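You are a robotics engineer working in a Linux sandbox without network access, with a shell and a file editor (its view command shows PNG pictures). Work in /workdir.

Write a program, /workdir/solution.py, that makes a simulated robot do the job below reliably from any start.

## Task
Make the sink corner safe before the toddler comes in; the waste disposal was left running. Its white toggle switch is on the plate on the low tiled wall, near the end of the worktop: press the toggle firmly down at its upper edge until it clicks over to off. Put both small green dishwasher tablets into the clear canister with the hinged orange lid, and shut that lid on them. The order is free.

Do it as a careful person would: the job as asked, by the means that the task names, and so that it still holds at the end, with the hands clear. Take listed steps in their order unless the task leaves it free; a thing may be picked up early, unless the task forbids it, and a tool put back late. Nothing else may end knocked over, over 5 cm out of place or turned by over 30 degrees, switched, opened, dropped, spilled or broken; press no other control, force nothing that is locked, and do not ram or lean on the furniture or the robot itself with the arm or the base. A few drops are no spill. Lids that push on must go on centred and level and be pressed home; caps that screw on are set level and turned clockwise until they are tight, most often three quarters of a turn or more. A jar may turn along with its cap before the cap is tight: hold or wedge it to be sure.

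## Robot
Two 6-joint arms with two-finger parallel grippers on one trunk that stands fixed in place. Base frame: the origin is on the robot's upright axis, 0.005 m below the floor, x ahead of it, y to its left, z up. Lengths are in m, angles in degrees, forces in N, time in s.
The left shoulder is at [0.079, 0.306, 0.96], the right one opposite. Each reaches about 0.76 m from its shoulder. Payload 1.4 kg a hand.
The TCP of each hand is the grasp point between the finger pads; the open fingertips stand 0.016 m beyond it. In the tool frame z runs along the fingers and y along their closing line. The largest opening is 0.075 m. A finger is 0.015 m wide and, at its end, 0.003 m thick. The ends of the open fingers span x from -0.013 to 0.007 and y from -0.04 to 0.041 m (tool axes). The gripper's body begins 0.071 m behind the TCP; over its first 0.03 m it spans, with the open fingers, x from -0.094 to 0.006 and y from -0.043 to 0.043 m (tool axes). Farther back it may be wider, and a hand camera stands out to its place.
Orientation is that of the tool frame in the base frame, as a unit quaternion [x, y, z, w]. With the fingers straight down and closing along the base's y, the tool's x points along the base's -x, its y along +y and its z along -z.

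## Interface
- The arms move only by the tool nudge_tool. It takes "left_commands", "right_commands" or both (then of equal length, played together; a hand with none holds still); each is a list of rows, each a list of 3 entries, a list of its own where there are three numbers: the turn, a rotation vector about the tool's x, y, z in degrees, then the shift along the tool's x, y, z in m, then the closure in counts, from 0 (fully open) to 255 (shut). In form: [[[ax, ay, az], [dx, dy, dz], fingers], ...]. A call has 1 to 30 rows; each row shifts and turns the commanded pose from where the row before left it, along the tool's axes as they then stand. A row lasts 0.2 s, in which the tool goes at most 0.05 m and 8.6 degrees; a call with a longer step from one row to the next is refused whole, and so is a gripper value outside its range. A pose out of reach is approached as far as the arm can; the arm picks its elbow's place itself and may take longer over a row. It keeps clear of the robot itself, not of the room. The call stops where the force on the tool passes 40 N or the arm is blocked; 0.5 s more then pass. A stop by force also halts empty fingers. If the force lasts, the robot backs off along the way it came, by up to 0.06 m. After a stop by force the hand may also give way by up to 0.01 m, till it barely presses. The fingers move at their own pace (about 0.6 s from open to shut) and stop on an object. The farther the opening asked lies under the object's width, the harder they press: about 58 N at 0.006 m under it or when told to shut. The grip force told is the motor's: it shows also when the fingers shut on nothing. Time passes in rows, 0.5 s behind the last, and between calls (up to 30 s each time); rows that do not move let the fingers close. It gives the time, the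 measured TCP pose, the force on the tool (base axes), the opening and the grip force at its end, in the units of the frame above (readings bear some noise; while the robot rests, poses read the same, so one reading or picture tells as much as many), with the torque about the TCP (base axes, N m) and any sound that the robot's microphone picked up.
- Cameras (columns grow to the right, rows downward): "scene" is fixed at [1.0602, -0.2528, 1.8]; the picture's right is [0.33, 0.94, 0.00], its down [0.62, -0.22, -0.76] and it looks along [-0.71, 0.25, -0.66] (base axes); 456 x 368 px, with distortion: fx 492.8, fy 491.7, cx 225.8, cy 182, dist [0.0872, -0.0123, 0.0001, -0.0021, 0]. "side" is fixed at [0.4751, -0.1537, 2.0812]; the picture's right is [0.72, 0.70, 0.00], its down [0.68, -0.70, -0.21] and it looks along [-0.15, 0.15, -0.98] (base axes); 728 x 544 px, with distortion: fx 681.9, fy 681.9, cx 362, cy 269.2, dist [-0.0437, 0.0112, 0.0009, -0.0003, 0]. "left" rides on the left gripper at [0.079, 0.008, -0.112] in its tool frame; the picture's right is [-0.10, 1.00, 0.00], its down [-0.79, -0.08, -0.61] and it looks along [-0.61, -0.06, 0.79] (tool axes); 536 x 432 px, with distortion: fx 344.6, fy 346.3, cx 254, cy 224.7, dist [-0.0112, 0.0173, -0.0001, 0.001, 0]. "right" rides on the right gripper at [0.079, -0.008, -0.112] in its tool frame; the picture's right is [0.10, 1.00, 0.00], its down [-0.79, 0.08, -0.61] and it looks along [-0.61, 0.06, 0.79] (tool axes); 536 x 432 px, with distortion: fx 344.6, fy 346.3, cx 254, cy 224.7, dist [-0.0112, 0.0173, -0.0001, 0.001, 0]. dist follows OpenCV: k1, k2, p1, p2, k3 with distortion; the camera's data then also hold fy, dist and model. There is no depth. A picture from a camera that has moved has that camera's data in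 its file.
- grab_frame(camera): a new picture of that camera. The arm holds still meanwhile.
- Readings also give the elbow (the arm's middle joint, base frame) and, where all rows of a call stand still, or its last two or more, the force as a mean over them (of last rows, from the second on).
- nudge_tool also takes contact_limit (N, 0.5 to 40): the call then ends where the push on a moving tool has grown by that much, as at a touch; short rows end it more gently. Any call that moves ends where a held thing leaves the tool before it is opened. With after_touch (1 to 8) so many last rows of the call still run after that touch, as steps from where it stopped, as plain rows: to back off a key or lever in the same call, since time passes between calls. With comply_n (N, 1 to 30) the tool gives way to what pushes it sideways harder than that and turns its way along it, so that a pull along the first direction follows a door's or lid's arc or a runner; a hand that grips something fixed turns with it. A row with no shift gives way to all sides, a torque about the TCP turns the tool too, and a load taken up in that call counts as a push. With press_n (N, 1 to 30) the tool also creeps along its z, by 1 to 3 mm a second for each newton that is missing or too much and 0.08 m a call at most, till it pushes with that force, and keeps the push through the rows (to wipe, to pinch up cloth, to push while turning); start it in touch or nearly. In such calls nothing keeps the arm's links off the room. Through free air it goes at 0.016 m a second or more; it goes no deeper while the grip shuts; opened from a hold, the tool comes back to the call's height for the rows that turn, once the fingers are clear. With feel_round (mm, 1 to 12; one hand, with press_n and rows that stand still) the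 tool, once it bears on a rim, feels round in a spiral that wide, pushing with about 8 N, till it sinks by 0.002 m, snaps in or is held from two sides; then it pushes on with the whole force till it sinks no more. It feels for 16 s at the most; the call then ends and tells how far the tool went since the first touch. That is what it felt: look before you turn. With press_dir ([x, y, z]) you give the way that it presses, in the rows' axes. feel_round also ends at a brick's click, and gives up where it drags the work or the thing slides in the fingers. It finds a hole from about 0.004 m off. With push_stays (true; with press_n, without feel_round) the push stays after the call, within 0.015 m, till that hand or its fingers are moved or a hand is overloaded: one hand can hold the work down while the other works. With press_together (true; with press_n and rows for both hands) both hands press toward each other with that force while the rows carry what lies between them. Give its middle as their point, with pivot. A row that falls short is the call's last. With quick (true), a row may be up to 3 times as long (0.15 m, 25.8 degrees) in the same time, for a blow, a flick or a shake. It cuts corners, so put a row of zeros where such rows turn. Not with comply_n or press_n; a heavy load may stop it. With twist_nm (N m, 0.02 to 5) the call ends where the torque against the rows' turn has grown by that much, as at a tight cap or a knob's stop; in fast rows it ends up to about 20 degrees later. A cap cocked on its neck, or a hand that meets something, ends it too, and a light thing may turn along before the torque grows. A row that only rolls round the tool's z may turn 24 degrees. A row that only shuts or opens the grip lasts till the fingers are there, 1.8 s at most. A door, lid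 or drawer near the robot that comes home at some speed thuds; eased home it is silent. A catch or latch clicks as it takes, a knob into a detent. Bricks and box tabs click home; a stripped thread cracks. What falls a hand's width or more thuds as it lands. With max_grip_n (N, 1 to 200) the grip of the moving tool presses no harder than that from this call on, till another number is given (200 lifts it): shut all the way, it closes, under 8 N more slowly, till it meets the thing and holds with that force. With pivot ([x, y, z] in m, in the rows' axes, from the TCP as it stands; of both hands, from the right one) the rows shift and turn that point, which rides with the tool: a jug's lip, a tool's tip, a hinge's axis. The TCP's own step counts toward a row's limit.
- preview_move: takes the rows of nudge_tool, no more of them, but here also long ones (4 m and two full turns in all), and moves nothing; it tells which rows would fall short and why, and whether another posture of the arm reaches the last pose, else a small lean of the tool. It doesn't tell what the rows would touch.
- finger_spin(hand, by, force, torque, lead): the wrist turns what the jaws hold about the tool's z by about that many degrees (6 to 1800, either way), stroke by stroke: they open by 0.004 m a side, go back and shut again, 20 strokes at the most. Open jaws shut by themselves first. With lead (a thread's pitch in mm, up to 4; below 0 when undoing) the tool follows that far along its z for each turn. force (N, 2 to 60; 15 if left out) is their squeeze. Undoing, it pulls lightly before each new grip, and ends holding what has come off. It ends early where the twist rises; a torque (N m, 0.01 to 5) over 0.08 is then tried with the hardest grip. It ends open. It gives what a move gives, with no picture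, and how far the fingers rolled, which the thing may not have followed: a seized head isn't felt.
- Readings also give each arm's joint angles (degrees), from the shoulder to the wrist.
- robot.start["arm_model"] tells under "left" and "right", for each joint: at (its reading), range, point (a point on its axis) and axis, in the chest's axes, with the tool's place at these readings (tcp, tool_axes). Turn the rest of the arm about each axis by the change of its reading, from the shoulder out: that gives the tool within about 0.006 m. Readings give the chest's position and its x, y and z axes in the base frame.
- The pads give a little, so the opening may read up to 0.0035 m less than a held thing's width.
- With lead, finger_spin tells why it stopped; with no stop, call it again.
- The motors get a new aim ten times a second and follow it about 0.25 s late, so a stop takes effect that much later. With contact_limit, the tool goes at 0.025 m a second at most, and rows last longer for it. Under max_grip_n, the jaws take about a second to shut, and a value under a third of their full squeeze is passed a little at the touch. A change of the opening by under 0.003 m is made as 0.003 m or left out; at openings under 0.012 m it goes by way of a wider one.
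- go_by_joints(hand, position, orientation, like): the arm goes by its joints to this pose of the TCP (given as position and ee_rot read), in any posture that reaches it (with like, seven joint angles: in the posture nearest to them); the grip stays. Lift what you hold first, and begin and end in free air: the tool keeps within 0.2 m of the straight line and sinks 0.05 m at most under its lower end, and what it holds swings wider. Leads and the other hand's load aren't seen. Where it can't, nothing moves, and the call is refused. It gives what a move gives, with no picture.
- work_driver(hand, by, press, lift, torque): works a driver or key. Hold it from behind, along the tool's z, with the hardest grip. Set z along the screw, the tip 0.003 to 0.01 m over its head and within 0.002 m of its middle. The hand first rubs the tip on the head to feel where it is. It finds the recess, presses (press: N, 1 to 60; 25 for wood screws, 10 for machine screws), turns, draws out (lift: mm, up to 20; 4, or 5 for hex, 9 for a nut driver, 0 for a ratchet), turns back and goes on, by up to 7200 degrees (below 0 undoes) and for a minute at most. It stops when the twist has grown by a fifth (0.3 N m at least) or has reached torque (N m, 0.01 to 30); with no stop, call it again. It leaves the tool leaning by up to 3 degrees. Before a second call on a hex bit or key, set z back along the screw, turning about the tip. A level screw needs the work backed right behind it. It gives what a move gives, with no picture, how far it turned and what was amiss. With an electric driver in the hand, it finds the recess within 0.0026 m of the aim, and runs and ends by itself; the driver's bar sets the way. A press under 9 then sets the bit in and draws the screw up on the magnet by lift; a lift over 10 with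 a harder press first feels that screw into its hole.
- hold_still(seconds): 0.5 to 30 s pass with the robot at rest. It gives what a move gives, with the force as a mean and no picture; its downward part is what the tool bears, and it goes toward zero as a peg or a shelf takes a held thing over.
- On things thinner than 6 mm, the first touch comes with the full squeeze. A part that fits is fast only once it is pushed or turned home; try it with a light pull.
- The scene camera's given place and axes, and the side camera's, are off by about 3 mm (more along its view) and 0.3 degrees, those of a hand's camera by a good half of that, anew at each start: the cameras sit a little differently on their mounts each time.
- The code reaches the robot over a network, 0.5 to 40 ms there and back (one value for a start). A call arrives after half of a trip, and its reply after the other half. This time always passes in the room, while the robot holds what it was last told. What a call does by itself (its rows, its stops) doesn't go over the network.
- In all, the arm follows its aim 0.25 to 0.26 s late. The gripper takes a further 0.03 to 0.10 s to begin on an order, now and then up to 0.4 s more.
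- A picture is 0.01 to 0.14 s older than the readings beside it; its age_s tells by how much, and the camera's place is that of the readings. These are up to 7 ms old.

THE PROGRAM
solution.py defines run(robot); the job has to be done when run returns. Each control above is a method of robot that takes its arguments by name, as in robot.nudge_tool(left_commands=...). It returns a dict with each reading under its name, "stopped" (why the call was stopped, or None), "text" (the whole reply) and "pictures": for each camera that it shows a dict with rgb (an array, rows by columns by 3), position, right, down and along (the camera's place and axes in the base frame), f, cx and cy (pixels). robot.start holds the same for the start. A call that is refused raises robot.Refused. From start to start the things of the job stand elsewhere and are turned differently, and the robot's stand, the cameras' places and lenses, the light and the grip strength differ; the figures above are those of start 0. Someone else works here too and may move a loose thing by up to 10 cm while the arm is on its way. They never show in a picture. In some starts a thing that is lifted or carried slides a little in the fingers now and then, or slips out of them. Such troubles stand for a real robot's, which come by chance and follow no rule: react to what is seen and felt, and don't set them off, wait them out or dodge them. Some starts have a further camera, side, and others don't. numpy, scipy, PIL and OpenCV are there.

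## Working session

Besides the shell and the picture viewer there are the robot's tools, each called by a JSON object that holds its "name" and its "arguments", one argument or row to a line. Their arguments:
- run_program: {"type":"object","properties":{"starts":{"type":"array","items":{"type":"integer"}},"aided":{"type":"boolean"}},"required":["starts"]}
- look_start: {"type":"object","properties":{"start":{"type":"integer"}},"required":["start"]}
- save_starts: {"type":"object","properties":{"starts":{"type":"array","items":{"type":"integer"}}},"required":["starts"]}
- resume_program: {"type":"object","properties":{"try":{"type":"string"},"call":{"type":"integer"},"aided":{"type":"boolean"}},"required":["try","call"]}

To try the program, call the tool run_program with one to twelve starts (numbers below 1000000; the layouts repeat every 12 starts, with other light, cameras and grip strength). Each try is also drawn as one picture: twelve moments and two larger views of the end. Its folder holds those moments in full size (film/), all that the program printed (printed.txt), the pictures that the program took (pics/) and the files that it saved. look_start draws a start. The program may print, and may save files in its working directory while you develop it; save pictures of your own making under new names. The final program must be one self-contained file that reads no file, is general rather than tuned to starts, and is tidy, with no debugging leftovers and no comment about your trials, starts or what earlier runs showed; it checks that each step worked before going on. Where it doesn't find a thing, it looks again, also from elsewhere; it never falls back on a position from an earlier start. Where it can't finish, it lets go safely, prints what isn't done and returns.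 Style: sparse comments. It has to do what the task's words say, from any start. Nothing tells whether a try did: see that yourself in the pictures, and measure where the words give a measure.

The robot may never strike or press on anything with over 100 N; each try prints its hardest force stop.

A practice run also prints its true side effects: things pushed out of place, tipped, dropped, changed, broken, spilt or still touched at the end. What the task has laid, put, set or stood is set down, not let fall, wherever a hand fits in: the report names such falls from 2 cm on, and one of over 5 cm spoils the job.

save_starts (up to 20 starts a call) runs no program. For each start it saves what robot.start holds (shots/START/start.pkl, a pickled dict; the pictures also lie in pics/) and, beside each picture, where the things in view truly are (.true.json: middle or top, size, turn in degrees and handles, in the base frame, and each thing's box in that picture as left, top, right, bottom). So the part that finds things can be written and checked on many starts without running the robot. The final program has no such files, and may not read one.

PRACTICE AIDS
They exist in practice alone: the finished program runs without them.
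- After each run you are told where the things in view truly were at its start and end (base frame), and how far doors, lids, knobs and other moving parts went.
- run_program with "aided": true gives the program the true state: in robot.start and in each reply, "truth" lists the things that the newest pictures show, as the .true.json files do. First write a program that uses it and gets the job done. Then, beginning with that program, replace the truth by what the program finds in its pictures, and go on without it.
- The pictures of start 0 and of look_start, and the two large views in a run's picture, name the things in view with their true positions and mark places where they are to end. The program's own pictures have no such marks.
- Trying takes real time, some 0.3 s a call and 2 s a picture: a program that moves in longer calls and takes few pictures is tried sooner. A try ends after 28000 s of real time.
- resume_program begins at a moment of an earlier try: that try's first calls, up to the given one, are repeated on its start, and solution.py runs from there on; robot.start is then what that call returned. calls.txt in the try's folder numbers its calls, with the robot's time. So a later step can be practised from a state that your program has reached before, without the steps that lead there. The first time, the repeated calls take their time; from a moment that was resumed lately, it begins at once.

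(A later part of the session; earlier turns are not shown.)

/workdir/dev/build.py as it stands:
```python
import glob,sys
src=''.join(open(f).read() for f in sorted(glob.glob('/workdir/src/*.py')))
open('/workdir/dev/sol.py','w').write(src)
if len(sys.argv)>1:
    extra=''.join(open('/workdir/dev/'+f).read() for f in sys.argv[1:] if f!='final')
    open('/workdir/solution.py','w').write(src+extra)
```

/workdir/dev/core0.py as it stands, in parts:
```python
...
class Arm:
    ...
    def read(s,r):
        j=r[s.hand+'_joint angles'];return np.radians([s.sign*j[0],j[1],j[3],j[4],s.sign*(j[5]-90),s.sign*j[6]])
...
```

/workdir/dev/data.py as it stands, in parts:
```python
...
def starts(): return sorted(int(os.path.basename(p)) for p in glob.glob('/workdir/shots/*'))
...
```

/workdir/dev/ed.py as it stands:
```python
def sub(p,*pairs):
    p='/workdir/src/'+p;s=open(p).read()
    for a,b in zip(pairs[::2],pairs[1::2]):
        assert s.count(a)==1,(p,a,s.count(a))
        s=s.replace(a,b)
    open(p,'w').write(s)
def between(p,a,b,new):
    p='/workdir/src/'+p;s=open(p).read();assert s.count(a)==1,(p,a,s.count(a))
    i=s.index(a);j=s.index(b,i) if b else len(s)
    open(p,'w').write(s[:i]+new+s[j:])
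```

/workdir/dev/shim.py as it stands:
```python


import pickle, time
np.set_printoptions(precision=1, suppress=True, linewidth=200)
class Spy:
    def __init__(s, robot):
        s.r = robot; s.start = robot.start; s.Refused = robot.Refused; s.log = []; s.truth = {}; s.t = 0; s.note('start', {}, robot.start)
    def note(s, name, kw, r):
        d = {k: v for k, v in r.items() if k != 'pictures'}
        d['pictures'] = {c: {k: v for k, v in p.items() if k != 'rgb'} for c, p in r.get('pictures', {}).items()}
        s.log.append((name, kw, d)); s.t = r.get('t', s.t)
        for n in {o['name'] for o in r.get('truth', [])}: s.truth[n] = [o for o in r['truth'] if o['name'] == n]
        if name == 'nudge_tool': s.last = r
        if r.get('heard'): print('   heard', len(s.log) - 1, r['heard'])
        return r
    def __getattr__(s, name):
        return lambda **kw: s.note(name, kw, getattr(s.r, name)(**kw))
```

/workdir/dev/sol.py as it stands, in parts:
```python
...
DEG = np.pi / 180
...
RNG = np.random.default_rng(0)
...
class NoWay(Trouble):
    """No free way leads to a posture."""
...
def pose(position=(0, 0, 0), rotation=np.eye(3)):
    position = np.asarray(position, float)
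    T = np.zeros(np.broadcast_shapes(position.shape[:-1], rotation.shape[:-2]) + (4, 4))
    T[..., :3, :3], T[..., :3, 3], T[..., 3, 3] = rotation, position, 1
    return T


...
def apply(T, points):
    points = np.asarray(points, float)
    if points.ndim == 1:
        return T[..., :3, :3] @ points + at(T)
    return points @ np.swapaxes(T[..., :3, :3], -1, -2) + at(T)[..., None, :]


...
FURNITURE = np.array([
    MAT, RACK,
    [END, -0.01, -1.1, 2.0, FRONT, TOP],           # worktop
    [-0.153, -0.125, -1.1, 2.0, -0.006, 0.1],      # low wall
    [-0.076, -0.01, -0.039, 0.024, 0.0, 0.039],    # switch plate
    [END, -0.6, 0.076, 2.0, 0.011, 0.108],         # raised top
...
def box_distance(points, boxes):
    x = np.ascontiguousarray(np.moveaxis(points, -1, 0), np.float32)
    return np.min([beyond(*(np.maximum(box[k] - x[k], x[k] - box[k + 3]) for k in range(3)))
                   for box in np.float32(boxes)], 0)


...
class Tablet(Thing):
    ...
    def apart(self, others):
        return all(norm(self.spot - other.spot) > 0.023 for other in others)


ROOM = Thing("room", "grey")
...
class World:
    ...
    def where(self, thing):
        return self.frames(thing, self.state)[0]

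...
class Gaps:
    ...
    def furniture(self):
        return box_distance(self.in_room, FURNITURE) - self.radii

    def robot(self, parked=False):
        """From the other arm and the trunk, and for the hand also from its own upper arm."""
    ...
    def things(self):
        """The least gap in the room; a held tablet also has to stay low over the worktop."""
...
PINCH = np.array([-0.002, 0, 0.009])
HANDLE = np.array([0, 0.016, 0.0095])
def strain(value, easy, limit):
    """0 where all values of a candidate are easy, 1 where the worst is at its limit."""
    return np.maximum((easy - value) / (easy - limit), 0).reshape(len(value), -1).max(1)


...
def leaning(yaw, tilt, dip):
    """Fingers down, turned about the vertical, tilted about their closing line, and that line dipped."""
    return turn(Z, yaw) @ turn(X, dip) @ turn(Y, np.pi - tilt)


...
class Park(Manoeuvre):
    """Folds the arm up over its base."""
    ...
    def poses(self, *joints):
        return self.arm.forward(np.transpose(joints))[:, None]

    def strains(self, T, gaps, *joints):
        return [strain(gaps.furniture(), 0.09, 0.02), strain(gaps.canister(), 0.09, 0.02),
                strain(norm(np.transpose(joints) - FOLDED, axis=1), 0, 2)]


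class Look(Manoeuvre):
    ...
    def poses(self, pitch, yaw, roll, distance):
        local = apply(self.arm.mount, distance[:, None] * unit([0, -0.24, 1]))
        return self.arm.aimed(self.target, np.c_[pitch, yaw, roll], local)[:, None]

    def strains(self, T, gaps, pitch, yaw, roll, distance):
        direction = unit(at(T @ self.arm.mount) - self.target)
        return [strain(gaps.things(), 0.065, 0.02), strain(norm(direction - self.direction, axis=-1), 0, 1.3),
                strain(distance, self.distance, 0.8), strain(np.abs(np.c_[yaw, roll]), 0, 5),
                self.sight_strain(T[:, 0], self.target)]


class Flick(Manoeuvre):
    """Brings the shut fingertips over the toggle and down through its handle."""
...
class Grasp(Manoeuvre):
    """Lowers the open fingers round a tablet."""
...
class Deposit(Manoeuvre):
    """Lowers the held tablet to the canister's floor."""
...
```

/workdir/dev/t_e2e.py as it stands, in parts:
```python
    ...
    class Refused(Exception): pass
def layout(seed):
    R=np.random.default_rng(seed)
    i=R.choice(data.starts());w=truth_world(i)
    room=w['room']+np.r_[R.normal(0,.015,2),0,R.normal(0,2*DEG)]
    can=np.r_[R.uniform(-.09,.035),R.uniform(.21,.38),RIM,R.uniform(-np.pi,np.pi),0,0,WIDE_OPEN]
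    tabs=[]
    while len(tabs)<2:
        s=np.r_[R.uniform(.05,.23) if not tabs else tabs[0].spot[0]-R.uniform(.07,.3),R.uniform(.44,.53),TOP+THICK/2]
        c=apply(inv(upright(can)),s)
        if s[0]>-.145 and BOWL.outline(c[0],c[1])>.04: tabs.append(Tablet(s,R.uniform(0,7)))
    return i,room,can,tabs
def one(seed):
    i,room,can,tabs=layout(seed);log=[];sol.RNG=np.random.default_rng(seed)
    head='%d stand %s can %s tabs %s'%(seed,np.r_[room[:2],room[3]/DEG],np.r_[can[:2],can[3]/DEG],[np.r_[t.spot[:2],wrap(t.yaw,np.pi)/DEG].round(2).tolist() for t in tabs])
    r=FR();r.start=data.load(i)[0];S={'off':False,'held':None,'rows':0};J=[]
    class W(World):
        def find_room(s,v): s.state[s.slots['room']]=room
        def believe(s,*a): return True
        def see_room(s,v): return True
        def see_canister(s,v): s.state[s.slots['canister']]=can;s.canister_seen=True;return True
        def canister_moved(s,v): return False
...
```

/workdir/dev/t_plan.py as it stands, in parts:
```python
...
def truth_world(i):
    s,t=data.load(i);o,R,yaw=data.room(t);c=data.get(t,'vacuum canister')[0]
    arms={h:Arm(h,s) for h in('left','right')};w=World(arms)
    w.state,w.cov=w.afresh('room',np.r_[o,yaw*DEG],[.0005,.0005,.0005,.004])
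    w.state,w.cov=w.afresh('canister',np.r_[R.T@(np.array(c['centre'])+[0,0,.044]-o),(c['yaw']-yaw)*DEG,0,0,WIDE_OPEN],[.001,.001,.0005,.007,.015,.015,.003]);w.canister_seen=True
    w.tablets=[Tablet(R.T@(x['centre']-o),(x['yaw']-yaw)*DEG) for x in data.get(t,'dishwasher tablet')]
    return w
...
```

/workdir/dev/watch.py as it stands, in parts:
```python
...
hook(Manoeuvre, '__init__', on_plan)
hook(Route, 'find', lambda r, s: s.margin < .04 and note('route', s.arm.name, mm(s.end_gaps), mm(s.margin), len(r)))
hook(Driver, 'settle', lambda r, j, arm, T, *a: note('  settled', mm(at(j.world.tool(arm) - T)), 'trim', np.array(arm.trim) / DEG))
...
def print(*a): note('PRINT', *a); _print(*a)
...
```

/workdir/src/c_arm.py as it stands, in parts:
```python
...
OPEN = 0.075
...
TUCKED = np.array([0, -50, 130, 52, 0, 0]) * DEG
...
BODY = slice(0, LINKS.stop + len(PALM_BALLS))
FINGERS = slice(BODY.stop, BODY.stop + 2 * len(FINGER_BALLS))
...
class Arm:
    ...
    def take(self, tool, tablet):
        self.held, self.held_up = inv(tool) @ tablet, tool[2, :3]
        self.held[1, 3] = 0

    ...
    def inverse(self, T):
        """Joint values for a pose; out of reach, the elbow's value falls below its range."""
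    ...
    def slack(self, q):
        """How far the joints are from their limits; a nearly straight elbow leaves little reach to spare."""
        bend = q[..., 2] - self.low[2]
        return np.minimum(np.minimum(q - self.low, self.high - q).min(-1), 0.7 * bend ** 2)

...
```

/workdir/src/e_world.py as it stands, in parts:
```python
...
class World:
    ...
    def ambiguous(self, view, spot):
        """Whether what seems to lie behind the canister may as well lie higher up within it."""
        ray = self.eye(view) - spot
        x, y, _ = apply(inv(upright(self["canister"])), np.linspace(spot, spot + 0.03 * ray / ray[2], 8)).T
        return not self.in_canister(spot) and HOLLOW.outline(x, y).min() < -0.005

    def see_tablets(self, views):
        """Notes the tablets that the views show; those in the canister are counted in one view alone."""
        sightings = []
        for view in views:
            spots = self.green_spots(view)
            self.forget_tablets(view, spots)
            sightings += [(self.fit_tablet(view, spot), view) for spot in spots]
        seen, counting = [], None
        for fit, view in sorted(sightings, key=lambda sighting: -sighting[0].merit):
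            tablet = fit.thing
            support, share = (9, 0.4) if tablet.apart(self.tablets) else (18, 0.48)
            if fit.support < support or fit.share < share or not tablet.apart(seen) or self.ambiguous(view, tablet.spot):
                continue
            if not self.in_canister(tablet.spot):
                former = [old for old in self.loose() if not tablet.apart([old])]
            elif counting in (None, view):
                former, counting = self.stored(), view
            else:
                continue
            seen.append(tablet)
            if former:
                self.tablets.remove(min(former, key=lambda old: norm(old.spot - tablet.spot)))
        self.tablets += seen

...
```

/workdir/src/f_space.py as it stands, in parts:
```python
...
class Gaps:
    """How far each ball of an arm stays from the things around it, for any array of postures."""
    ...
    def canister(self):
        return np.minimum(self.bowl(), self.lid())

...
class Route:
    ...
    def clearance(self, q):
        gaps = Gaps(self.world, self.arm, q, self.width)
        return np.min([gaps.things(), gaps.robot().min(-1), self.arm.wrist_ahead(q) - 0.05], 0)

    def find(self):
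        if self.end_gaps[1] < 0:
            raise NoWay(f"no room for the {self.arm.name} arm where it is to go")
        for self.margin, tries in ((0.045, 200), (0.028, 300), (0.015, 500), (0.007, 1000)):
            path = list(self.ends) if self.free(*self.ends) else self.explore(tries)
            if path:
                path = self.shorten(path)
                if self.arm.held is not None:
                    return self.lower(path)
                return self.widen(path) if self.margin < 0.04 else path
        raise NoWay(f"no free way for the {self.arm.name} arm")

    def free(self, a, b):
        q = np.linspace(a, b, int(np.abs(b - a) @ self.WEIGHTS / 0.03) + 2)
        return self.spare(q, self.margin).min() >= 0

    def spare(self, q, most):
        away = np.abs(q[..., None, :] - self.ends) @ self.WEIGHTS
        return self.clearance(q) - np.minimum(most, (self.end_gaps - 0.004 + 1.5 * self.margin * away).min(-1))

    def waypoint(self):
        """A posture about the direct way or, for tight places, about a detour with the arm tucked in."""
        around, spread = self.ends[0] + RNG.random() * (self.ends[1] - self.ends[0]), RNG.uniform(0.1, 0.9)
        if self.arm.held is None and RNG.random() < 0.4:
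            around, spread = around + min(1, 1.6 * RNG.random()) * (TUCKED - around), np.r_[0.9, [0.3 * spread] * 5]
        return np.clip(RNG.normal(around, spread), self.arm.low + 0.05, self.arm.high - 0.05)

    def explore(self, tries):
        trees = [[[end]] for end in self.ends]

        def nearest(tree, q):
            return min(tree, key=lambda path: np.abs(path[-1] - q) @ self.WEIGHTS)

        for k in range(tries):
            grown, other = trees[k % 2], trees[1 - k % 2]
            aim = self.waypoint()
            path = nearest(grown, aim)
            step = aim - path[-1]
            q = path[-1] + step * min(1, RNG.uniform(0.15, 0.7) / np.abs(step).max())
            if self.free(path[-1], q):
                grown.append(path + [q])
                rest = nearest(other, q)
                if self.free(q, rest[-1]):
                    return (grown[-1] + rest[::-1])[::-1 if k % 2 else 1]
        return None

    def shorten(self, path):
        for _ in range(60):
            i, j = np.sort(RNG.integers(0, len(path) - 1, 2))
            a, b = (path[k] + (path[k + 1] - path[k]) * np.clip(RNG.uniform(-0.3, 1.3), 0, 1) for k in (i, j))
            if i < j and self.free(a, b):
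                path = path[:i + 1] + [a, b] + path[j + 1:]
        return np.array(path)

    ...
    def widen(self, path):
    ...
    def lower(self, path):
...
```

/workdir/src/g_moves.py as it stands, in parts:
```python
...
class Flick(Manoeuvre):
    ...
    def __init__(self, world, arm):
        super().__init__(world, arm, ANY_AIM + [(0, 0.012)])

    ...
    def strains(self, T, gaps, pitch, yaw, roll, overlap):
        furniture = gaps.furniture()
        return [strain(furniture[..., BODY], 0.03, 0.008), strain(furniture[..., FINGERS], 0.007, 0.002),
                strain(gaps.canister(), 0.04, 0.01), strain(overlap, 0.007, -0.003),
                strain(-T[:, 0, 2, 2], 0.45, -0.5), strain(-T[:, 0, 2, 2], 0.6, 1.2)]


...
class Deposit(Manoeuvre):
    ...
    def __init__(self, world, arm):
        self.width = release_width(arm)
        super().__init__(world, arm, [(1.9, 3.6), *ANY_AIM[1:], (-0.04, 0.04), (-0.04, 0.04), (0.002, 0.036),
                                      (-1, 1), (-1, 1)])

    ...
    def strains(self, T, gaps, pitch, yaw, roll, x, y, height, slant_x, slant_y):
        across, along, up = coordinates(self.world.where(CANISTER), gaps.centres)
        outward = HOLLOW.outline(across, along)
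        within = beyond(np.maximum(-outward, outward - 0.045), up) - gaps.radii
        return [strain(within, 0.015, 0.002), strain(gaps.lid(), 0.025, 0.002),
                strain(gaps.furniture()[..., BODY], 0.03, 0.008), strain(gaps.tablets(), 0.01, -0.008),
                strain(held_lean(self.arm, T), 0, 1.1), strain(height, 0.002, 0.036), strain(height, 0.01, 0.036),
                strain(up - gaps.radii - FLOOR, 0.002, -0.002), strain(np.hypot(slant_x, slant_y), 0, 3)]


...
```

```bash
cd /workdir/dev && export OMP_NUM_THREADS=1 && PYTHONPATH=. python3 - <<'E'
from ed import *
between('f_space.py','    def find(self):','    def free(self, a, b):','''    def find(self):
        """Tries ever smaller margins; a way that grazes things will do only if it can be widened."""
        if self.end_gaps[1] < 0:
            raise NoWay(f"no room for the {self.arm.name} arm where it is to go")
        empty = self.arm.held is None
        for self.margin, tries in ((0.045, 200), (0.028, 300), (0.015, 500), (0.007, 700), (-0.015, 1500)):
            path = list(self.ends) if self.free(*self.ends) else self.explore(tries)
            if path:
                ways = [self.shorten(path)]
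                if self.margin < (0.04 if empty else 0.02):
                    ways.insert(0, self.widen(ways[0]))
                self.margin = max(self.margin - 0.005, 0.005)
                for way in ways:
                    if all(map(self.free, way, way[1:])):
                        return way if empty else self.lower(way)
        raise NoWay(f"no free way for the {self.arm.name} arm")

''')
sub('f_space.py','''        return self.clearance(q) - np.minimum(most, (self.end_gaps - 0.004 + 1.5 * self.margin * away).min(-1))
''','''        return self.clearance(q) - np.minimum(most, (self.end_gaps - 0.004 + 1.5 * abs(self.margin) * away).min(-1))
''','''        if self.arm.held is None and RNG.random() < 0.4:
            around, spread = around + min(1, 1.6 * RNG.random()) * (TUCKED - around), np.r_[0.9, [0.3 * spread] * 5]
''','''        if self.arm.held is None and RNG.random() < 0.5:
            around += min(1, 1.6 * RNG.random()) * (TUCKED - around)
            spread = np.r_[0.9, spread * np.array([0.2, 0.2, 0.3, 0.6, 0.6])]
''','RNG.uniform(0.15, 0.7) / np.abs','RNG.uniform(0.15, 1.2) / np.abs')
E
python3 build.py && python3 t_out2.py 0 | cut -c1-50,110-; python3 - <<'E'
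s=open('t_e2e.py').read()
s=s.replace("def layout(seed):\n    R=np.random.default_rng(seed)\n","def layout(seed,R=None):\n    R=R or np.random.default_rng(seed)\n")
s=s.replace("def one(seed):\n    i,room,can,tabs=layout(seed);","""def valid(seed):
    R=np.random.default_rng(seed)
    while 1:
        i,room,can,tabs=layout(seed,R);w=truth_world(i);w.state[w.slots['room']]=room;w.state[w.slots['canister']]=can;ok=True
        for a in w.arms.values():
            g=Gaps(w,a,a.read,OPEN);D=np.array([(box_distance(g.in_room,[b])-g.radii).min() for b in FURNITURE])
            ok&=min(np.delete(D,[6,7,13]).min(),g.canister().min()-.01,D.min()+.03)>-.008
        if ok: return i,room,can,tabs
def one(seed):
    i,room,can,tabs=valid(seed);""")
open('t_e2e.py','w').write(s)
E
nohup python3 t_e2e.py 0 160 > /tmp/e2e.txt 2>&1 &
```

```text
53 right 0.005 [ 0.011  0.082  0.041 70.   ] [ 0.4.3] 8.8
54 right 0.009999999999999998 [ 0.005  0.084  0.03 25.3   0.2 -36.5] 6.9
79 right 0.009999999999999998 [ 0.014  0.086  0.05 32.1  -0.4 -40.5] 7.1
85 right 0.023 [ 0.007  0.086  0.054 70.   ] [ 0.5.3] 6.4
103 right 0.009999999999999998 [ 0.011  0.086  0.0  32.1  -0.4 -40.5] 7.9
154 right 0.009999999999999998 [ 0.003  0.083  0.0  25.3   0.2 -36.5] 6.8
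164 right 0.04 [ 0.037  0.051  0.046 12.   ] [ 0.5.5] 0.7
178 right 0.009999999999999998 [ 0.002  0.083  0.0  32.1  -0.4 -40.5] 6.9
186 right 0.009999999999999998 [ 0.01   0.085  0.0  25.3   0.3 -36.5] 8.0
190 right 0.005 [ 0.019  0.084  0.039 70.   ] [ 0.6.5] 8.5
198 right 0.005 [ 0.006  0.085  0.032 70.   ] [ 0.0.2] 8.5
243 right 0.005 [-0.003  0.083  0.03  70.   ] [ 0.6.5] 10.1
246 right 0.009999999999999998 [ 0.003  0.079  0.0  32.    0.1 -40.3] 7.2
247 right 0.005 [-0.002  0.084  0.028 70.   ] [ 0.6.5] 9.4
257 right 0.009999999999999998 [ 0.003  0.086  0.0  32.    0.1 -40.3] 7.1
354 right 0.005 [ 0.004  0.083  0.031 70.   ] [ 0.0.3] 10.9
377 right 0.009999999999999998 [-0.004  0.085  0.0  25.3   0.3 -36.5] 6.7
395 right 0.009999999999999998 [ 0.003  0.084  0.0  25.3   0.3 -36.5] 7.0
432 right 0.009999999999999998 [-0.007  0.088  0.0  32.    0.1 -40.3] 8.0
439 right 0.009999999999999998 [ 0.014  0.083  0.0  25.3   0.3 -36.5] 7.2
448 right 0.023 [ 0.004  0.086  0.051 70.   ] [ 0.0.3] 6.9
463 right 0.005 [ 0.003  0.083  0.035 70.   ] [ 0.0.3] 10.3
479 right 0.009999999999999998 [-0.002  0.083  0.0  32.    0.1 -40.3] 7.4
510 right 0.009999999999999998 [-0.002  0.084  0.0  32.6  -0.3 -40.1] 8.4
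511 right 0.009999999999999998 [-0.004  0.085  0.0  32.    0.1 -40.3] 7.1
525 right 0.005 [ 0.016  0.085  0.032 70.   ] [ 0.0.3] 10.0
582 right 0.005 [-0.007  0.08   0.039 70.   ] [ 0.0.3] 9.4
590 right 0.023 [-0.002  0.088  0.045 70.   ] [ 0.6. ] 6.1
0 (array([0.005, 0.01 , 0.023, 0.04 ]), array([ 9,
```

```bash
while pgrep -f t_e2e.py >/dev/null && ! grep -q failed /tmp/e2e.txt; do sleep 10; done; cat /tmp/e2e.txt
```

```text
Still running in the background as job /tmp/bash_jobs.1000/1f728eaec283 (pid 7361).
```

```bash
sleep 120; cat /tmp/e2e.txt | grep -v "^ok.*\]\] \['\(fall [0-9]* x[0-9]', '\)*\(fall [0-9]*\|relay\) x[0-9]'\]"; grep -c . /tmp/e2e.txt; tail -1 /tmp/e2e.txt
```

```text
BAD 6 stand [ 0.85 -0.17 44.32] can [-0.01  0.27 64.77] tabs [[0.07, 0.44, -19.01], [0.0, 0.53, -28.31]] ['switch_off: no hand gets at the switch x6', 'fall 32 x2', 'Not done: the waste disposal is not switched off x1'] 772 24s
ok  13 stand [ 0.56 -0.31  5.92] can [ -0.03   0.23 113.04] tabs [[0.14, 0.46, -48.49], [-0.1, 0.53, 12.08]] ['switch_off: no room for the right arm where it is to go x3'] 848 31s
ok  15 stand [ 0.81 -0.14 38.67] can [-0.02  0.23 78.76] tabs [[0.11, 0.48, 31.42], [-0.14, 0.52, 42.64]] ['relay x1', 'fall 26 x1', 'fall 28 x1'] 1122 40s
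ok  16 stand [ 0.51 -0.32  4.92] can [ -0.01   0.21 134.87] tabs [[0.2, 0.44, -38.17], [0.09, 0.5, 62.17]] ['switch_off: no hand gets at the switch x3'] 905 38s
BAD 19 stand [ 0.66 -0.32 -1.81] can [ -0.05   0.33 101.15] tabs [[0.15, 0.47, 7.52], [-0.14, 0.48, -15.68]] ['fall 25 x1', 'store_tablets: no hand gets at a tablet x12', 'Not done: the tablets are not both in the canister x1'] 670 47s
ok  25 stand [ 0.82 -0.19 36.79] can [ -0.09   0.24 176.71] tabs [[0.19, 0.45, -89.45], [-0.05, 0.52, -38.09]] ['switch_off: no hand gets at the switch x3', 'relay x1'] 1113 27s
ok  42 stand [ 0.78 -0.14 41.67] can [ -0.02   0.22 117.95] tabs [[0.16, 0.51, -37.81], [-0.13, 0.52, -47.81]] ['switch_off: no hand gets at the switch x3', 'fall 28 x1'] 933 33s
BAD 46 stand [ 0.84 -0.19 42.81] can [ 0.03  0.22 46.52] tabs [[0.19, 0.49, -59.8], [-0.08, 0.48, -41.19]] ['store_tablets: no hand gets into the canister x12', 'relay x1', 'Not done: the tablets are not both in the canister x1', 'Not done: the lid is not shut x1'] 586 42s
BAD 49 stand [ 0.57 -0.32 -4.18] can [-0.01  0.21 99.48] tabs [[0.23, 0.49, 44.79], [-0.05, 0.5, -30.7]] ['switch_off: no room for the right arm where it is to go x3', 'relay x1', 'store_tablets: no hand gets at a tablet x12', 'Not done: the tablets are not both in the canister x1'] 930 49s
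ok  51 stand [ 0.58 -0.33 -4.24] can [ -0.06   0.28 159.58] tabs [[0.15, 0.51, 62.55], [0.03, 0.44, 38.12]] ['switch_off: no room for the right arm where it is to go x3'] 935 25s
BAD 59 stand [ 0.85  0.11 44.56] can [  -0.07    0.24 -177.9 ] tabs [[0.23, 0.45, 14.81], [0.06, 0.5, 43.87]] ['switch_off: no hand gets at the switch x6', 'Not done: the waste disposal is not switched off x1'] 837 15s
BAD 58 stand [ 0.82 -0.21 38.55] can [  0.02   0.23 -70.08] tabs [[0.07, 0.49, 11.0], [-0.12, 0.46, 21.24]] ['store_tablets: no hand gets into the canister x12', 'relay x1', 'Not done: the tablets are not both in the canister x1', 'Not done: the lid is not shut x1'] 503 30s
ok  60 stand [ 0.77 -0.04 46.15] can [  0.02   0.3  168.55] tabs [[0.23, 0.48, -51.83], [0.0, 0.44, 47.74]] ['switch_off: no room for the right arm where it is to go x3'] 886 20s
ok  64 stand [ 0.82 -0.2  42.61] can [  0.02   0.22 174.73] tabs [[0.16, 0.45, 13.56], [-0.0, 0.49, -81.74]] ['switch_off: no hand gets at the switch x3', 'store_tablets: no hand gets into the canister x5', 'relay x2', 'fall 35 x2'] 1229 53s
ok  65 stand [ 0.78 -0.04 45.52] can [  -0.06    0.22 -128.07] tabs [[0.05, 0.47, 10.32], [-0.1, 0.52, 72.39]] ['switch_off: no room for the right arm where it is to go x1'] 898 31s
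BAD 72 stand [ 0.75 -0.1  37.97] can [-0.    0.26 26.39] tabs [[0.06, 0.47, 22.46], [-0.13, 0.49, -50.27]] ['store_tablets: no hand gets into the canister x12', 'relay x2', 'Not done: the tablets are not both in the canister x1', 'Not done: the lid is not shut x1'] 700 46s
ok  76 stand [ 0.79 -0.06 44.4 ] can [-0.08  0.26 22.22] tabs [[0.22, 0.46, -39.71], [0.11, 0.45, -49.67]] ['relay x2', 'fall 26 x1'] 1439 47s
ok  77 stand [ 0.51 -0.32 -7.22] can [ -0.05   0.28 108.47] tabs [[0.07, 0.47, -42.62], [-0.03, 0.47, -10.75]] ['switch_off: no room for the right arm where it is to go x3'] 1025 44s
ok  83 stand [ 0.82 -0.13 45.38] can [ -0.05   0.25 139.68] tabs [[0.12, 0.47, 58.96], [-0.06, 0.49, -81.43]] ['switch_off: no hand gets at the switch x3'] 939 34s
ok  88 stand [ 0.81 -0.2  42.23] can [  -0.01    0.23 -117.78] tabs [[0.11, 0.46, 24.3], [-0.05, 0.5, 65.13]] ['relay x2', 'fall 29 x1'] 1201 33s
ok  93 stand [ 0.74 -0.09 42.61] can [ -0.01   0.22 169.93] tabs [[0.13, 0.51, 13.14], [0.02, 0.5, -18.23]] ['switch_off: no hand gets at the switch x3'] 865 23s
BAD 97 stand [ 0.84 -0.14 42.62] can [  -0.07    0.34 -168.01] tabs [[0.06, 0.47, -84.45], [-0.11, 0.52, 22.68]] ['switch_off: no hand gets at the switch x6', 'Not done: the waste disposal is not switched off x1'] 738 17s
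BAD 102 stand [ 0.86 -0.11 42.43] can [ -0.     0.29 140.89] tabs [[0.15, 0.53, -82.73], [0.06, 0.47, -47.48]] ['switch_off: no hand gets at the switch x6', 'Not done: the waste disposal is not switched off x1'] 727 16s
ok  105 stand [ 0.57 -0.23  4.47] can [ -0.04   0.25 138.01] tabs [[0.15, 0.5, -65.55], [-0.05, 0.51, 79.76]] ['switch_off: no room for the right arm where it is to go x3'] 789 20s
BAD 110 stand [ 0.65 -0.31 -0.64] can [  -0.06    0.36 -155.23] tabs [[0.18, 0.45, -1.25], [0.09, 0.5, 16.53]] ['store_tablets: no hand gets at a tablet x12', 'Not done: the tablets are not both in the canister x1'] 701 50s
BAD 113 stand [ 0.65 -0.32 -5.05] can [-0.03  0.38 -1.18] tabs [[0.08, 0.44, -75.51], [-0.1, 0.5, -64.8]] ['store_tablets: no hand gets at a tablet x12', 'Not done: the tablets are not both in the canister x1'] 707 52s
BAD 125 stand [ 0.82 -0.19 42.18] can [-0.06  0.21 58.  ] tabs [[0.19, 0.46, 34.73], [0.11, 0.48, -11.93]] ['store_tablets: no hand gets into the canister x12', 'relay x1', 'Not done: the tablets are not both in the canister x1', 'Not done: the lid is not shut x1'] 576 36s
47
BAD 125 stand [ 0.82 -0.19 42.18] can [-0.06  0.21 58.  ] tabs [[0.19, 0.46, 34.73], [0.11, 0.48, -11.93]] ['store_tablets: no hand gets into the canister x12', 'relay x1', 'Not done: the tablets are not both in the canister x1', 'Not done: the lid is not shut x1'] 576 36s
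```

```bash
sleep 330; grep BAD /tmp/e2e.txt | tail -n +13 | cut -c1-220; tail -1 /tmp/e2e.txt; cd /workdir/dev && export OMP_NUM_THREADS=1 && cat > t_why.py <<'E'
from t_e2e import *
np.set_printoptions(precision=2)
def world(seed):
    i,room,can,tabs=valid(seed);w=truth_world(i);w.state[w.slots['room']]=room;w.state[w.slots['canister']]=can;w.tablets=tabs
    for a in w.arms.values(): a.read=a.home=a.inverse(Park(w,a).path[0])
    return w
def why(m,p):
    x=m.choice;T=m.poses(*x.T);q=m.arm.inverse(T);g=Gaps(m.world,m.arm,q,m.width)
    st=np.array([strain(m.arm.slack(q).min(1),.2,0),strain(g.robot(True),.03,0),*m.strains(T,g,*x.T)]).ravel()
    d=norm(apply(m.world.where(ROOM),p)-m.arm.base)
    if d<.82: print('   ',type(m).__name__,m.arm.name,'d %.3f cost %.1f'%(d,min(m.cost,999)),x[0],st.round(1))
if __name__=='__main__':
  for a in sys.argv[1:]:
    seed=int(a[1:]);w=world(seed);print(a,w['room'][:2],w['canister'][:2],round(w['canister'][3]/DEG))
    for arm in w.arms.values():
        if a[0]=='f': w.state[w.slots['canister'][6]]=0;why(Flick(w,arm),HANDLE)
        if a[0]=='g':
            for t in w.tablets: why(Grasp(w,arm,t),t.spot)
        if a[0]=='d':
            for tilt in (.5,1.1): arm.take(leaning(0,tilt,0)@pose(-PINCH),pose());why(Deposit(w,arm),w['canister'][:3])
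E
python3 t_why.py f6 f59 f97 f102 g19 g49 g110 g113 d46 d58 d72 d125
```

```text
ok  149 stand [ 0.79 -0.03 44.12] can [ 0.01  0.36 34.4 ] tabs [[0.05, 0.51, -39.27], [-0.07, 0.46, 66.16]] ['fall 27 x1', 'fall 29 x1'] 1098 33s
f6 [ 0.85 -0.17] [-0.01  0.27] 65
    Flick right d 0.795 cost 999.0 [1.45 0.24 1.57 0.  ] [1.3 0.  0.7 0.  1.3 0.7 0.6 0. ]
f59 [0.85 0.11] [-0.07  0.24] -178
    Flick left d 0.801 cost 999.0 [ 1.44 -0.24 -1.57  0.  ] [1.5 0.  0.2 0.  3.  0.7 0.6 0. ]
f97 [ 0.84 -0.14] [-0.07  0.34] -168
    Flick right d 0.793 cost 999.0 [1.45 0.24 1.58 0.  ] [1.2 0.  0.8 1.5 0.  0.7 0.6 0. ]
f102 [ 0.86 -0.11] [-0.    0.29] 141
    Flick right d 0.812 cost 999.0 [ 1.45 -0.24 -1.57  0.  ] [2.  0.  1.6 0.  0.  0.7 0.6 0. ]
g19 [ 0.66 -0.32] [-0.05  0.33] 101
    Grasp left d 0.776 cost 64.3 [-0.66  1.45  0.2  -0.01  1.04] [1.  0.  1.8 0.  0.  0.  0.5 1.3 0.8 0.7 0.6 0.3 0.  0.6 0.7 0. ]
    Grasp left d 0.496 cost 0.0 [-3.14  0.37  0.    0.    0.26] [0.  0.  0.  0.  0.  0.  0.  0.  0.  0.  0.  0.1 0.  0.  0.1 0.1]
    Grasp right d 0.667 cost 1.2 [-2.81  1.2   0.02  0.    1.09] [0.1 0.2 0.  0.  0.  0.  0.3 0.7 0.1 0.  0.5 0.1 0.  0.4 0.1 0.5]
g49 [ 0.57 -0.32] [-0.01  0.21] 99
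    Grasp left d 0.793 cost 999.0 [-0.84  1.45 -0.2  -0.01  0.61] [1.4 0.  5.  0.  0.  0.  0.6 1.5 0.8 0.7 0.6 0.6 0.  0.6 0.7 0. ]
    Grasp left d 0.519 cost 0.0 [-3.14  0.45 -0.    0.    0.45] [0.  0.  0.  0.  0.  0.  0.  0.  0.  0.  0.  0.  0.  0.  0.1 0. ]
    Grasp right d 0.693 cost 2.7 [-2.07  1.01  0.03 -0.01  0.89] [0.2 0.  0.9 0.  0.  0.  0.5 1.  0.1 0.6 0.3 0.1 0.  0.3 0.2 0. ]
g110 [ 0.65 -0.31] [-0.06  0.36] -155
    Grasp left d 0.783 cost 173.7 [-3.5   1.45  0.2  -0.01  0.78] [1.  0.  4.  0.  0.  0.  0.4 0.7 0.8 0.7 0.6 0.4 0.  0.6 1.  0. ]
    Grasp left d 0.692 cost 1.6 [ 1.93  1.37  0.01 -0.    1.1 ] [0.2 0.  0.  0.  0.  0.  0.5 0.7 0.  0.1 0.6 0.2 0.  0.6 0.1 0.2]
g113 [ 0.65 -0.32] [-0.03  0.38] -1
    Grasp left d 0.736 cost 84.5 [ 0.41  1.45  0.2  -0.01  0.53] [1.  0.  1.  0.  2.5 0.  0.4 0.8 0.8 0.5 0.6 0.6 0.  0.6 0.9 0. ]
    Grasp left d 0.548 cost 0.3 [-3.1   0.88  0.04 -0.    0.77] [0.  0.  0.  0.  0.3 0.  0.1 0.1 0.2 0.  0.3 0.1 0.  0.1 0.2 0.2]
    Grasp right d 0.716 cost 0.6 [-1.57  1.24  0.   -0.    1.1 ] [0.  0.  0.  0.  0.1 0.  0.3 0.  0.  0.1 0.5 0.1 0.  0.5 0.1 0.2]
d46 [ 0.84 -0.19] [0.03 0.22] 47
    Deposit left d 0.715 cost 119.1 [ 2.07  0.29 -1.28  0.03  0.01  0.02 -0.42  0.68] [0.  0.  3.1 0.7 0.  0.  1.  0.4 0.3 0.3 0.3]
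    Deposit left d 0.715 cost 121.4 [ 2.05  0.27 -1.09  0.03  0.    0.02 -0.4   0.68] [0.1 0.  3.2 1.  0.  0.  1.  0.5 0.3 0.2 0.3]
    Deposit right d 0.711 cost 116.8 [ 2.17 -0.4   1.33 -0.03  0.04  0.02 -0.24 -0.72] [0.3 0.  3.1 1.  0.  0.  1.  0.5 0.3 0.  0.3]
    Deposit right d 0.711 cost 125.0 [ 1.93 -0.29  1.08 -0.03 -0.02  0.03 -0.27 -0.76] [0.3 0.  3.2 0.2 0.  0.  1.  0.8 0.8 0.  0.3]
d58 [ 0.82 -0.21] [0.02 0.23] -70
    Deposit left d 0.707 cost 42.9 [ 2.08  0.05  0.03  0.   -0.01  0.04 -0.49  0.62] [1.  0.  1.7 0.  0.8 0.  0.5 1.  1.  0.  0.3]
    Deposit left d 0.707 cost 42.6 [ 2.08  0.06  0.03  0.   -0.    0.04 -0.48  0.36] [1.  0.  1.7 0.  0.8 0.  0.  1.  1.  0.  0.2]
    Deposit right d 0.688 cost 16.0 [ 2.1  -0.16 -0.39  0.02  0.01  0.04 -0.59 -0.22] [1.  0.  1.2 0.  0.6 0.  0.5 1.  1.  0.  0.2]
    Deposit right d 0.688 cost 16.8 [ 2.1  -0.15 -0.38  0.02  0.01  0.04 -0.73  0.15] [1.  0.  1.2 0.  0.6 0.  0.2 1.  1.  0.  0.2]
d72 [ 0.75 -0.1 ] [-0.    0.26] 26
    Deposit left d 0.568 cost 32.8 [ 2.48 -0.35  0.25  0.03 -0.01  0.02 -0.6  -0.06] [1.  0.  0.7 1.6 0.  0.  0.4 0.7 0.6 0.  0.2]
    Deposit left d 0.568 cost 33.5 [ 2.45 -0.39  0.23  0.03 -0.01  0.03 -0.68 -0.19] [0.9 0.  0.8 1.6 0.  0.  0.6 0.8 0.8 0.  0.2]
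    Deposit right d 0.672 cost 7.1 [ 2.15 -0.05 -0.4   0.01 -0.03  0.04 -0.37 -0.54] [1.  0.  1.  0.6 0.1 0.  0.5 1.  1.  0.  0.2]
    Deposit right d 0.672 cost 8.9 [ 2.14 -0.1  -0.35  0.01 -0.02  0.03 -0.43 -0.46] [1.  0.  1.1 0.3 0.3 0.  0.2 1.  1.  0.  0.2]
d125 [ 0.82 -0.19] [-0.06  0.21] 58
    Deposit left d 0.690 cost 32.7 [ 2.07  0.35  0.45 -0.01 -0.02  0.03 -0.18  0.75] [1.  0.  1.5 0.9 1.  0.  0.6 1.  1.  0.  0.3]
    Deposit left d 0.690 cost 30.2 [ 2.03  0.3   0.63 -0.01 -0.03  0.03 -0.31  0.18] [0.9 0.  1.5 1.  1.  0.  0.4 0.9 0.9 0.  0.1]
    Deposit right d 0.627 cost 27.6 [ 2.15 -0.74 -0.99  0.01 -0.04  0.04 -0.21 -0.19] [1.  0.  1.4 1.  0.7 0.  0.7 1.  1.  0.  0.1]
    Deposit right d 0.627 cost 48.4 [ 2.26 -0.46  0.53  0.04 -0.01  0.03 -0.41 -0.51] [0.9 0.  1.2 1.6 0.  0.  0.7 0.9 0.9 0.  0.2]
```

```bash
tail -1 /tmp/e2e.txt; cd /workdir/dev && export OMP_NUM_THREADS=1 && python3 - <<'E'
from t_why import *
seen=set()
for i in data.starts():
    w=truth_world(i);k=(i%12,*w['room'][:2].round(2))
    if k in seen: continue
    seen.add(k);A=list(w.arms.values());R=w.where(ROOM);d=lambda p:[round(float(norm(apply(R,p)-a.base)),2) for a in A]
    for a in A: a.read=a.home=a.inverse(Park(w,a).path[0])
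    c=[]
    for a in A: a.take(leaning(0,.5,0)@pose(-PINCH),pose());m=Deposit(w,a);c.append((round(min(99,float(m.cost)),1),round(float(m.choice[0,5]),3)));a.held=None
    print('%6d'%i,'switch',min(d(HANDLE)),'tabs',[min(d(t.spot)) for t in w.tablets],'can',d(w['canister'][:3]),c)
E
```

```text
ok  149 stand [ 0.79 -0.03 44.12] can [ 0.01  0.36 34.4 ] tabs [[0.05, 0.51, -39.27], [-0.07, 0.46, 66.16]] ['fall 27 x1', 'fall 29 x1'] 1098 33s
     0 switch 0.43 tabs [0.54, 0.46] can [0.48, 0.52] [(0.2, 0.008), (0.2, 0.008)]
     1 switch 0.59 tabs [0.64, 0.48] can [0.61, 0.56] [(1.2, 0.019), (0.3, 0.012)]
     2 switch 0.76 tabs [0.58, 0.46] can [0.57, 0.71] [(1.0, 0.018), (58.9, 0.035)]
     3 switch 0.5 tabs [0.62, 0.42] can [0.52, 0.54] [(0.1, 0.007), (0.2, 0.01)]
     4 switch 0.47 tabs [0.65, 0.44] can [0.53, 0.5] [(0.2, 0.01), (0.3, 0.007)]
     5 switch 0.5 tabs [0.6, 0.53] can [0.63, 0.53] [(4.1, 0.03), (0.8, 0.015)]
     6 switch 0.76 tabs [0.53, 0.42] can [0.57, 0.73] [(0.5, 0.014), (99, 0.018)]
     7 switch 0.63 tabs [0.72, 0.53] can [0.81, 0.47] [(99, 0.02), (0.1, 0.005)]
     8 switch 0.44 tabs [0.54, 0.36] can [0.53, 0.59] [(0.2, 0.01), (0.7, 0.017)]
     9 switch 0.72 tabs [0.52, 0.34] can [0.61, 0.58] [(1.3, 0.019), (0.7, 0.015)]
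    10 switch 0.5 tabs [0.61, 0.5] can [0.56, 0.51] [(0.3, 0.013), (0.2, 0.008)]
    11 switch 0.78 tabs [0.53, 0.44] can [0.55, 0.58] [(0.3, 0.012), (4.7, 0.034)]
    13 switch 0.76 tabs [0.41, 0.28] can [0.51, 0.6] [(0.2, 0.006), (0.9, 0.018)]
    14 switch 0.67 tabs [0.49, 0.4] can [0.52, 0.61] [(0.5, 0.013), (1.4, 0.021)]
    16 switch 0.72 tabs [0.48, 0.34] can [0.49, 0.61] [(0.2, 0.007), (1.2, 0.018)]
    18 switch 0.66 tabs [0.44, 0.35] can [0.52, 0.63] [(0.2, 0.008), (48.8, 0.032)]
    19 switch 0.77 tabs [0.58, 0.41] can [0.49, 0.74] [(0.1, 0.008), (99, 0.032)]
    21 switch 0.74 tabs [0.54, 0.32] can [0.58, 0.61] [(0.5, 0.013), (1.3, 0.018)]
    23 switch 0.59 tabs [0.77, 0.57] can [0.58, 0.58] [(2.3, 0.021), (1.4, 0.02)]
    28 switch 0.76 tabs [0.55, 0.43] can [0.58, 0.61] [(0.6, 0.014), (1.2, 0.02)]
    30 switch 0.43 tabs [0.64, 0.49] can [0.59, 0.53] [(1.1, 0.02), (1.4, 0.016)]
    31 switch 0.44 tabs [0.65, 0.46] can [0.5, 0.49] [(0.1, 0.009), (0.1, 0.006)]
    37 switch 0.51 tabs [0.59, 0.43] can [0.61, 0.43] [(1.5, 0.02), (0.1, 0.008)]
    50 switch 0.72 tabs [0.57, 0.5] can [0.68, 0.55] [(99, 0.033), (0.4, 0.012)]
500003 switch 0.78 tabs [0.6, 0.43] can [0.5, 0.73] [(0.2, 0.008), (99, 0.015)]
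999907 switch 0.49 tabs [0.69, 0.5] can [0.51, 0.56] [(0.2, 0.01), (0.5, 0.014)]
```

```bash
tail -1 /tmp/e2e.txt; cd /workdir/dev && export OMP_NUM_THREADS=1 && PYTHONPATH=. python3 - <<'E'
from ed import *
sub('g_moves.py','ANY_AIM + [(0, 0.012)]','ANY_AIM + [(-0.005, 0.012)]',
'''        furniture = gaps.furniture()
        return [strain(furniture[..., BODY], 0.03, 0.008), strain(furniture[..., FINGERS], 0.007, 0.002),
                strain(gaps.canister(), 0.04, 0.01), strain(overlap, 0.007, -0.003),
''','''        furniture, opened = gaps.furniture(), Gaps(self.world, self.arm, self.arm.inverse(T[:, 0]), OPEN).things()
        return [strain(furniture[..., BODY], 0.03, 0.008), strain(furniture[..., FINGERS], 0.007, 0.002),
                strain(gaps.canister(), 0.04, 0.01), strain(opened, 0.02, 0.005), strain(overlap, 0.008, -0.005),
''','(0.002, 0.036),','(0.002, 0.042),',
'''strain(height, 0.002, 0.036), strain(height, 0.01, 0.036),
''','''*(strain(height, easy, 0.042) for easy in (0, 0.004, 0.01)),
''')
sub('e_world.py','''            if fit.support < support or fit.share < share or not tablet.apart(seen) or self.ambiguous(view, tablet.spot):
''','''            weak = fit.support < support or fit.share < share
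            if weak or not tablet.apart(seen) or self.ambiguous(view, tablet.spot):
''')
E
python3 build.py shim.py watch.py && sed -i 's/s.margin < .04 and/s.margin < .035 and/' watch.py && python3 build.py shim.py watch.py && python3 t_why.py f6 f97 f13 f49 && python3 t_plan.py 0 24
```

```text
12 of 160 failed
f6 [ 0.85 -0.17] [-0.01  0.27] 65
    Flick right d 0.795 cost 2.6 [ 1.6   0.24  2.   -0.  ] [1.  0.  0.4 0.  0.6 0.  0.9 0.4 0. ]
f97 [ 0.84 -0.14] [-0.07  0.34] -168
    Flick right d 0.793 cost 1.9 [ 1.47  0.33  1.68 -0.  ] [1.  0.  0.2 0.  0.  0.  0.8 0.6 0. ]
f13 [ 0.56 -0.31] [-0.03  0.23] 113
    Flick left d 0.779 cost 2.6 [ 1.55 -0.34 -0.95  0.  ] [1.  0.2 0.4 0.  0.9 0.2 0.4 0.5 0. ]
    Flick right d 0.506 cost 0.2 [1.98 0.77 0.1  0.01] [0.  0.  0.1 0.  0.2 0.3 0.2 0.2 0. ]
f49 [ 0.57 -0.32] [-0.01  0.21] 99
    Flick left d 0.799 cost 999.0 [ 1.45 -0.24 -1.56 -0.  ] [1.2 0.7 1.2 0.  1.8 2.2 1.  0.6 0. ]
    Flick right d 0.518 cost 0.3 [1.99 0.86 0.17 0.01] [0.  0.  0.2 0.  0.3 0.3 0.2 0.2 0. ]
     0 route 71 40 route -1  9 | flick  1.5  0.1 | tab  0.1>  0.5 99.0       | tab  0.0>  0.2 99.0       | swing  0.0  0.0 | press  0.1  0.0 17s
     1 route 38 40 route 49 40 | flick 99.0  0.1 | tab  0.2>  1.0 99.0       | tab  0.0>  1.1  0.2>  0.4 | swing  0.5  1.2 | press  0.0  0.0 10s
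     2 route 14 40 route 115 40 | flick 99.0  0.3 | tab  0.0>  0.9 99.0       | tab  1.0>  1.3 12.2       | swing  0.0  0.1 | press  0.1  0.2 8s
     3 route 22 40 route 24 40 | flick  1.3  0.0 | tab  0.3>  0.6 99.0       | tab  0.2>  0.4  0.3>  0.3 | swing  0.0  0.4 | press  0.0  0.0 11s
     4 route 45 40 route  9 40 | flick 99.0  0.1 | tab  0.3>  0.5 99.0       | tab  0.0>  0.3  0.2>  0.3 | swing  0.0  0.2 | press  0.0  0.0 10s
     5 route 22 40 route 11 40 | flick 18.3  1.0 | tab  0.2>  3.5 99.0       | tab  0.0>  3.8  2.4>  0.9 | swing  0.0  0.0 | press  0.1  0.1 11s
     6 route 13 40 route 115 40 | flick 58.8  2.0 | tab  0.0>  0.5 99.0       | tab  0.0>  0.5 99.0       | swing  0.0  0.0 | press  0.1  0.4 9s
     7 route 116 40 route 12 40 | flick 99.0  0.1 | tab 99.0        3.2>  1.4 | tab  0.4> 99.0  0.1>  0.5 | swing 99.0  0.0 | press  0.9  0.0 8s
     8 route  8 40 route 18  9 | flick  2.5  0.1 | tab  0.6>  0.6 99.0       | tab  0.0>  0.2  0.1>  0.6 | swing  0.0  1.3 | press  0.0  0.0 17s
     9 route 10 40 route 102 40 | flick 99.0  0.8 | tab  0.1>  1.4 99.0       | tab  0.1>  1.4  0.0>  0.6 | swing  0.0  0.0 | press  0.1  0.0 10s
    10 route 47 40 route 36 40 | flick  2.2  0.7 | tab  0.2>  0.4 99.0       | tab  0.1>  0.3 99.0       | swing  1.4  0.7 | press  0.0  0.0 9s
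    11 route 34 40 route 115 40 | flick 99.0  0.7 | tab  0.0>  0.3 99.0       | tab  0.0>  0.3  1.0>  4.0 | swing  0.0  0.0 | press  0.1  0.1 9s
    12 route 75 40 route  1  9 | flick  1.5  0.1 | tab  0.1>  0.4 99.0       | tab  0.0>  0.2 99.0       | swing  0.0  0.0 | press  0.1  0.0 17s
    13 route 29 40 route 116 40 | flick 71.5  0.8 | tab  0.0>  0.2 89.8       | tab  0.1>  0.3  0.2>  0.7 | swing  0.0 12.5 | press  0.0  0.0 10s
    14 route 17 40 route 55 40 | flick 99.0  0.1 | tab  0.0>  0.4 99.0       | tab  1.0>  1.1  3.0>  1.4 | swing  0.0  0.0 | press  0.1  0.1 10s
    15 route 16 40 route 16 40 | flick  1.4  0.1 | tab  0.4>  0.7 99.0       | tab  0.1>  0.2  0.1>  0.3 | swing  0.0  0.5 | press  0.0  0.0 11s
    16 route 13 40 route 113 40 | flick 92.3  0.2 | tab  0.1>  0.5 99.0       | tab  0.0>  0.2  0.2>  1.1 | swing  0.0  3.4 | press  0.0  0.0 10s
    17 route 26 40 route 17 40 | flick 26.5  1.0 | tab  0.1>  3.2 99.0       | tab  0.0>  3.3  2.3>  0.7 | swing  0.0  0.0 | press  0.1  0.1 11s
    18 route 16 40 route 75 40 | flick 23.5  0.4 | tab  0.0>  0.2 99.0       | tab  0.0>  0.2  1.6> 10.7 | swing  0.0  0.0 | press  0.0  0.1 10s
    19 route 91 40 route 115 40 | flick  1.0 99.0 | tab  0.1>  0.1 99.0       | tab  0.1>  0.4 99.0       | swing  0.4  0.3 | press  0.0  0.3 7s
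    20 route  9 40 route 16  9 | flick  2.5  0.1 | tab  0.6>  0.6 99.0       | tab  0.0>  0.2  0.1>  0.6 | swing  0.0  1.2 | press  0.0  0.0 17s
    21 route  4 40 route 116 40 | flick 42.8  1.4 | tab  0.1>  0.7 99.0       | tab  0.0>  0.5  0.3>  1.2 | swing  0.0  0.1 | press  0.1  0.0 10s
    22 route 48 40 route 37 40 | flick  2.3  0.9 | tab  0.2>  0.3 99.0       | tab  0.1>  0.2 99.0       | swing  1.4  0.7 | press  0.0  0.0 9s
    23 route 25 40 route 38 40 | flick 99.0  0.1 | tab  2.6>  2.2 99.0       | tab  0.0>  2.1 10.5       | swing  0.0  0.0 | press  0.1  0.1 8s
```

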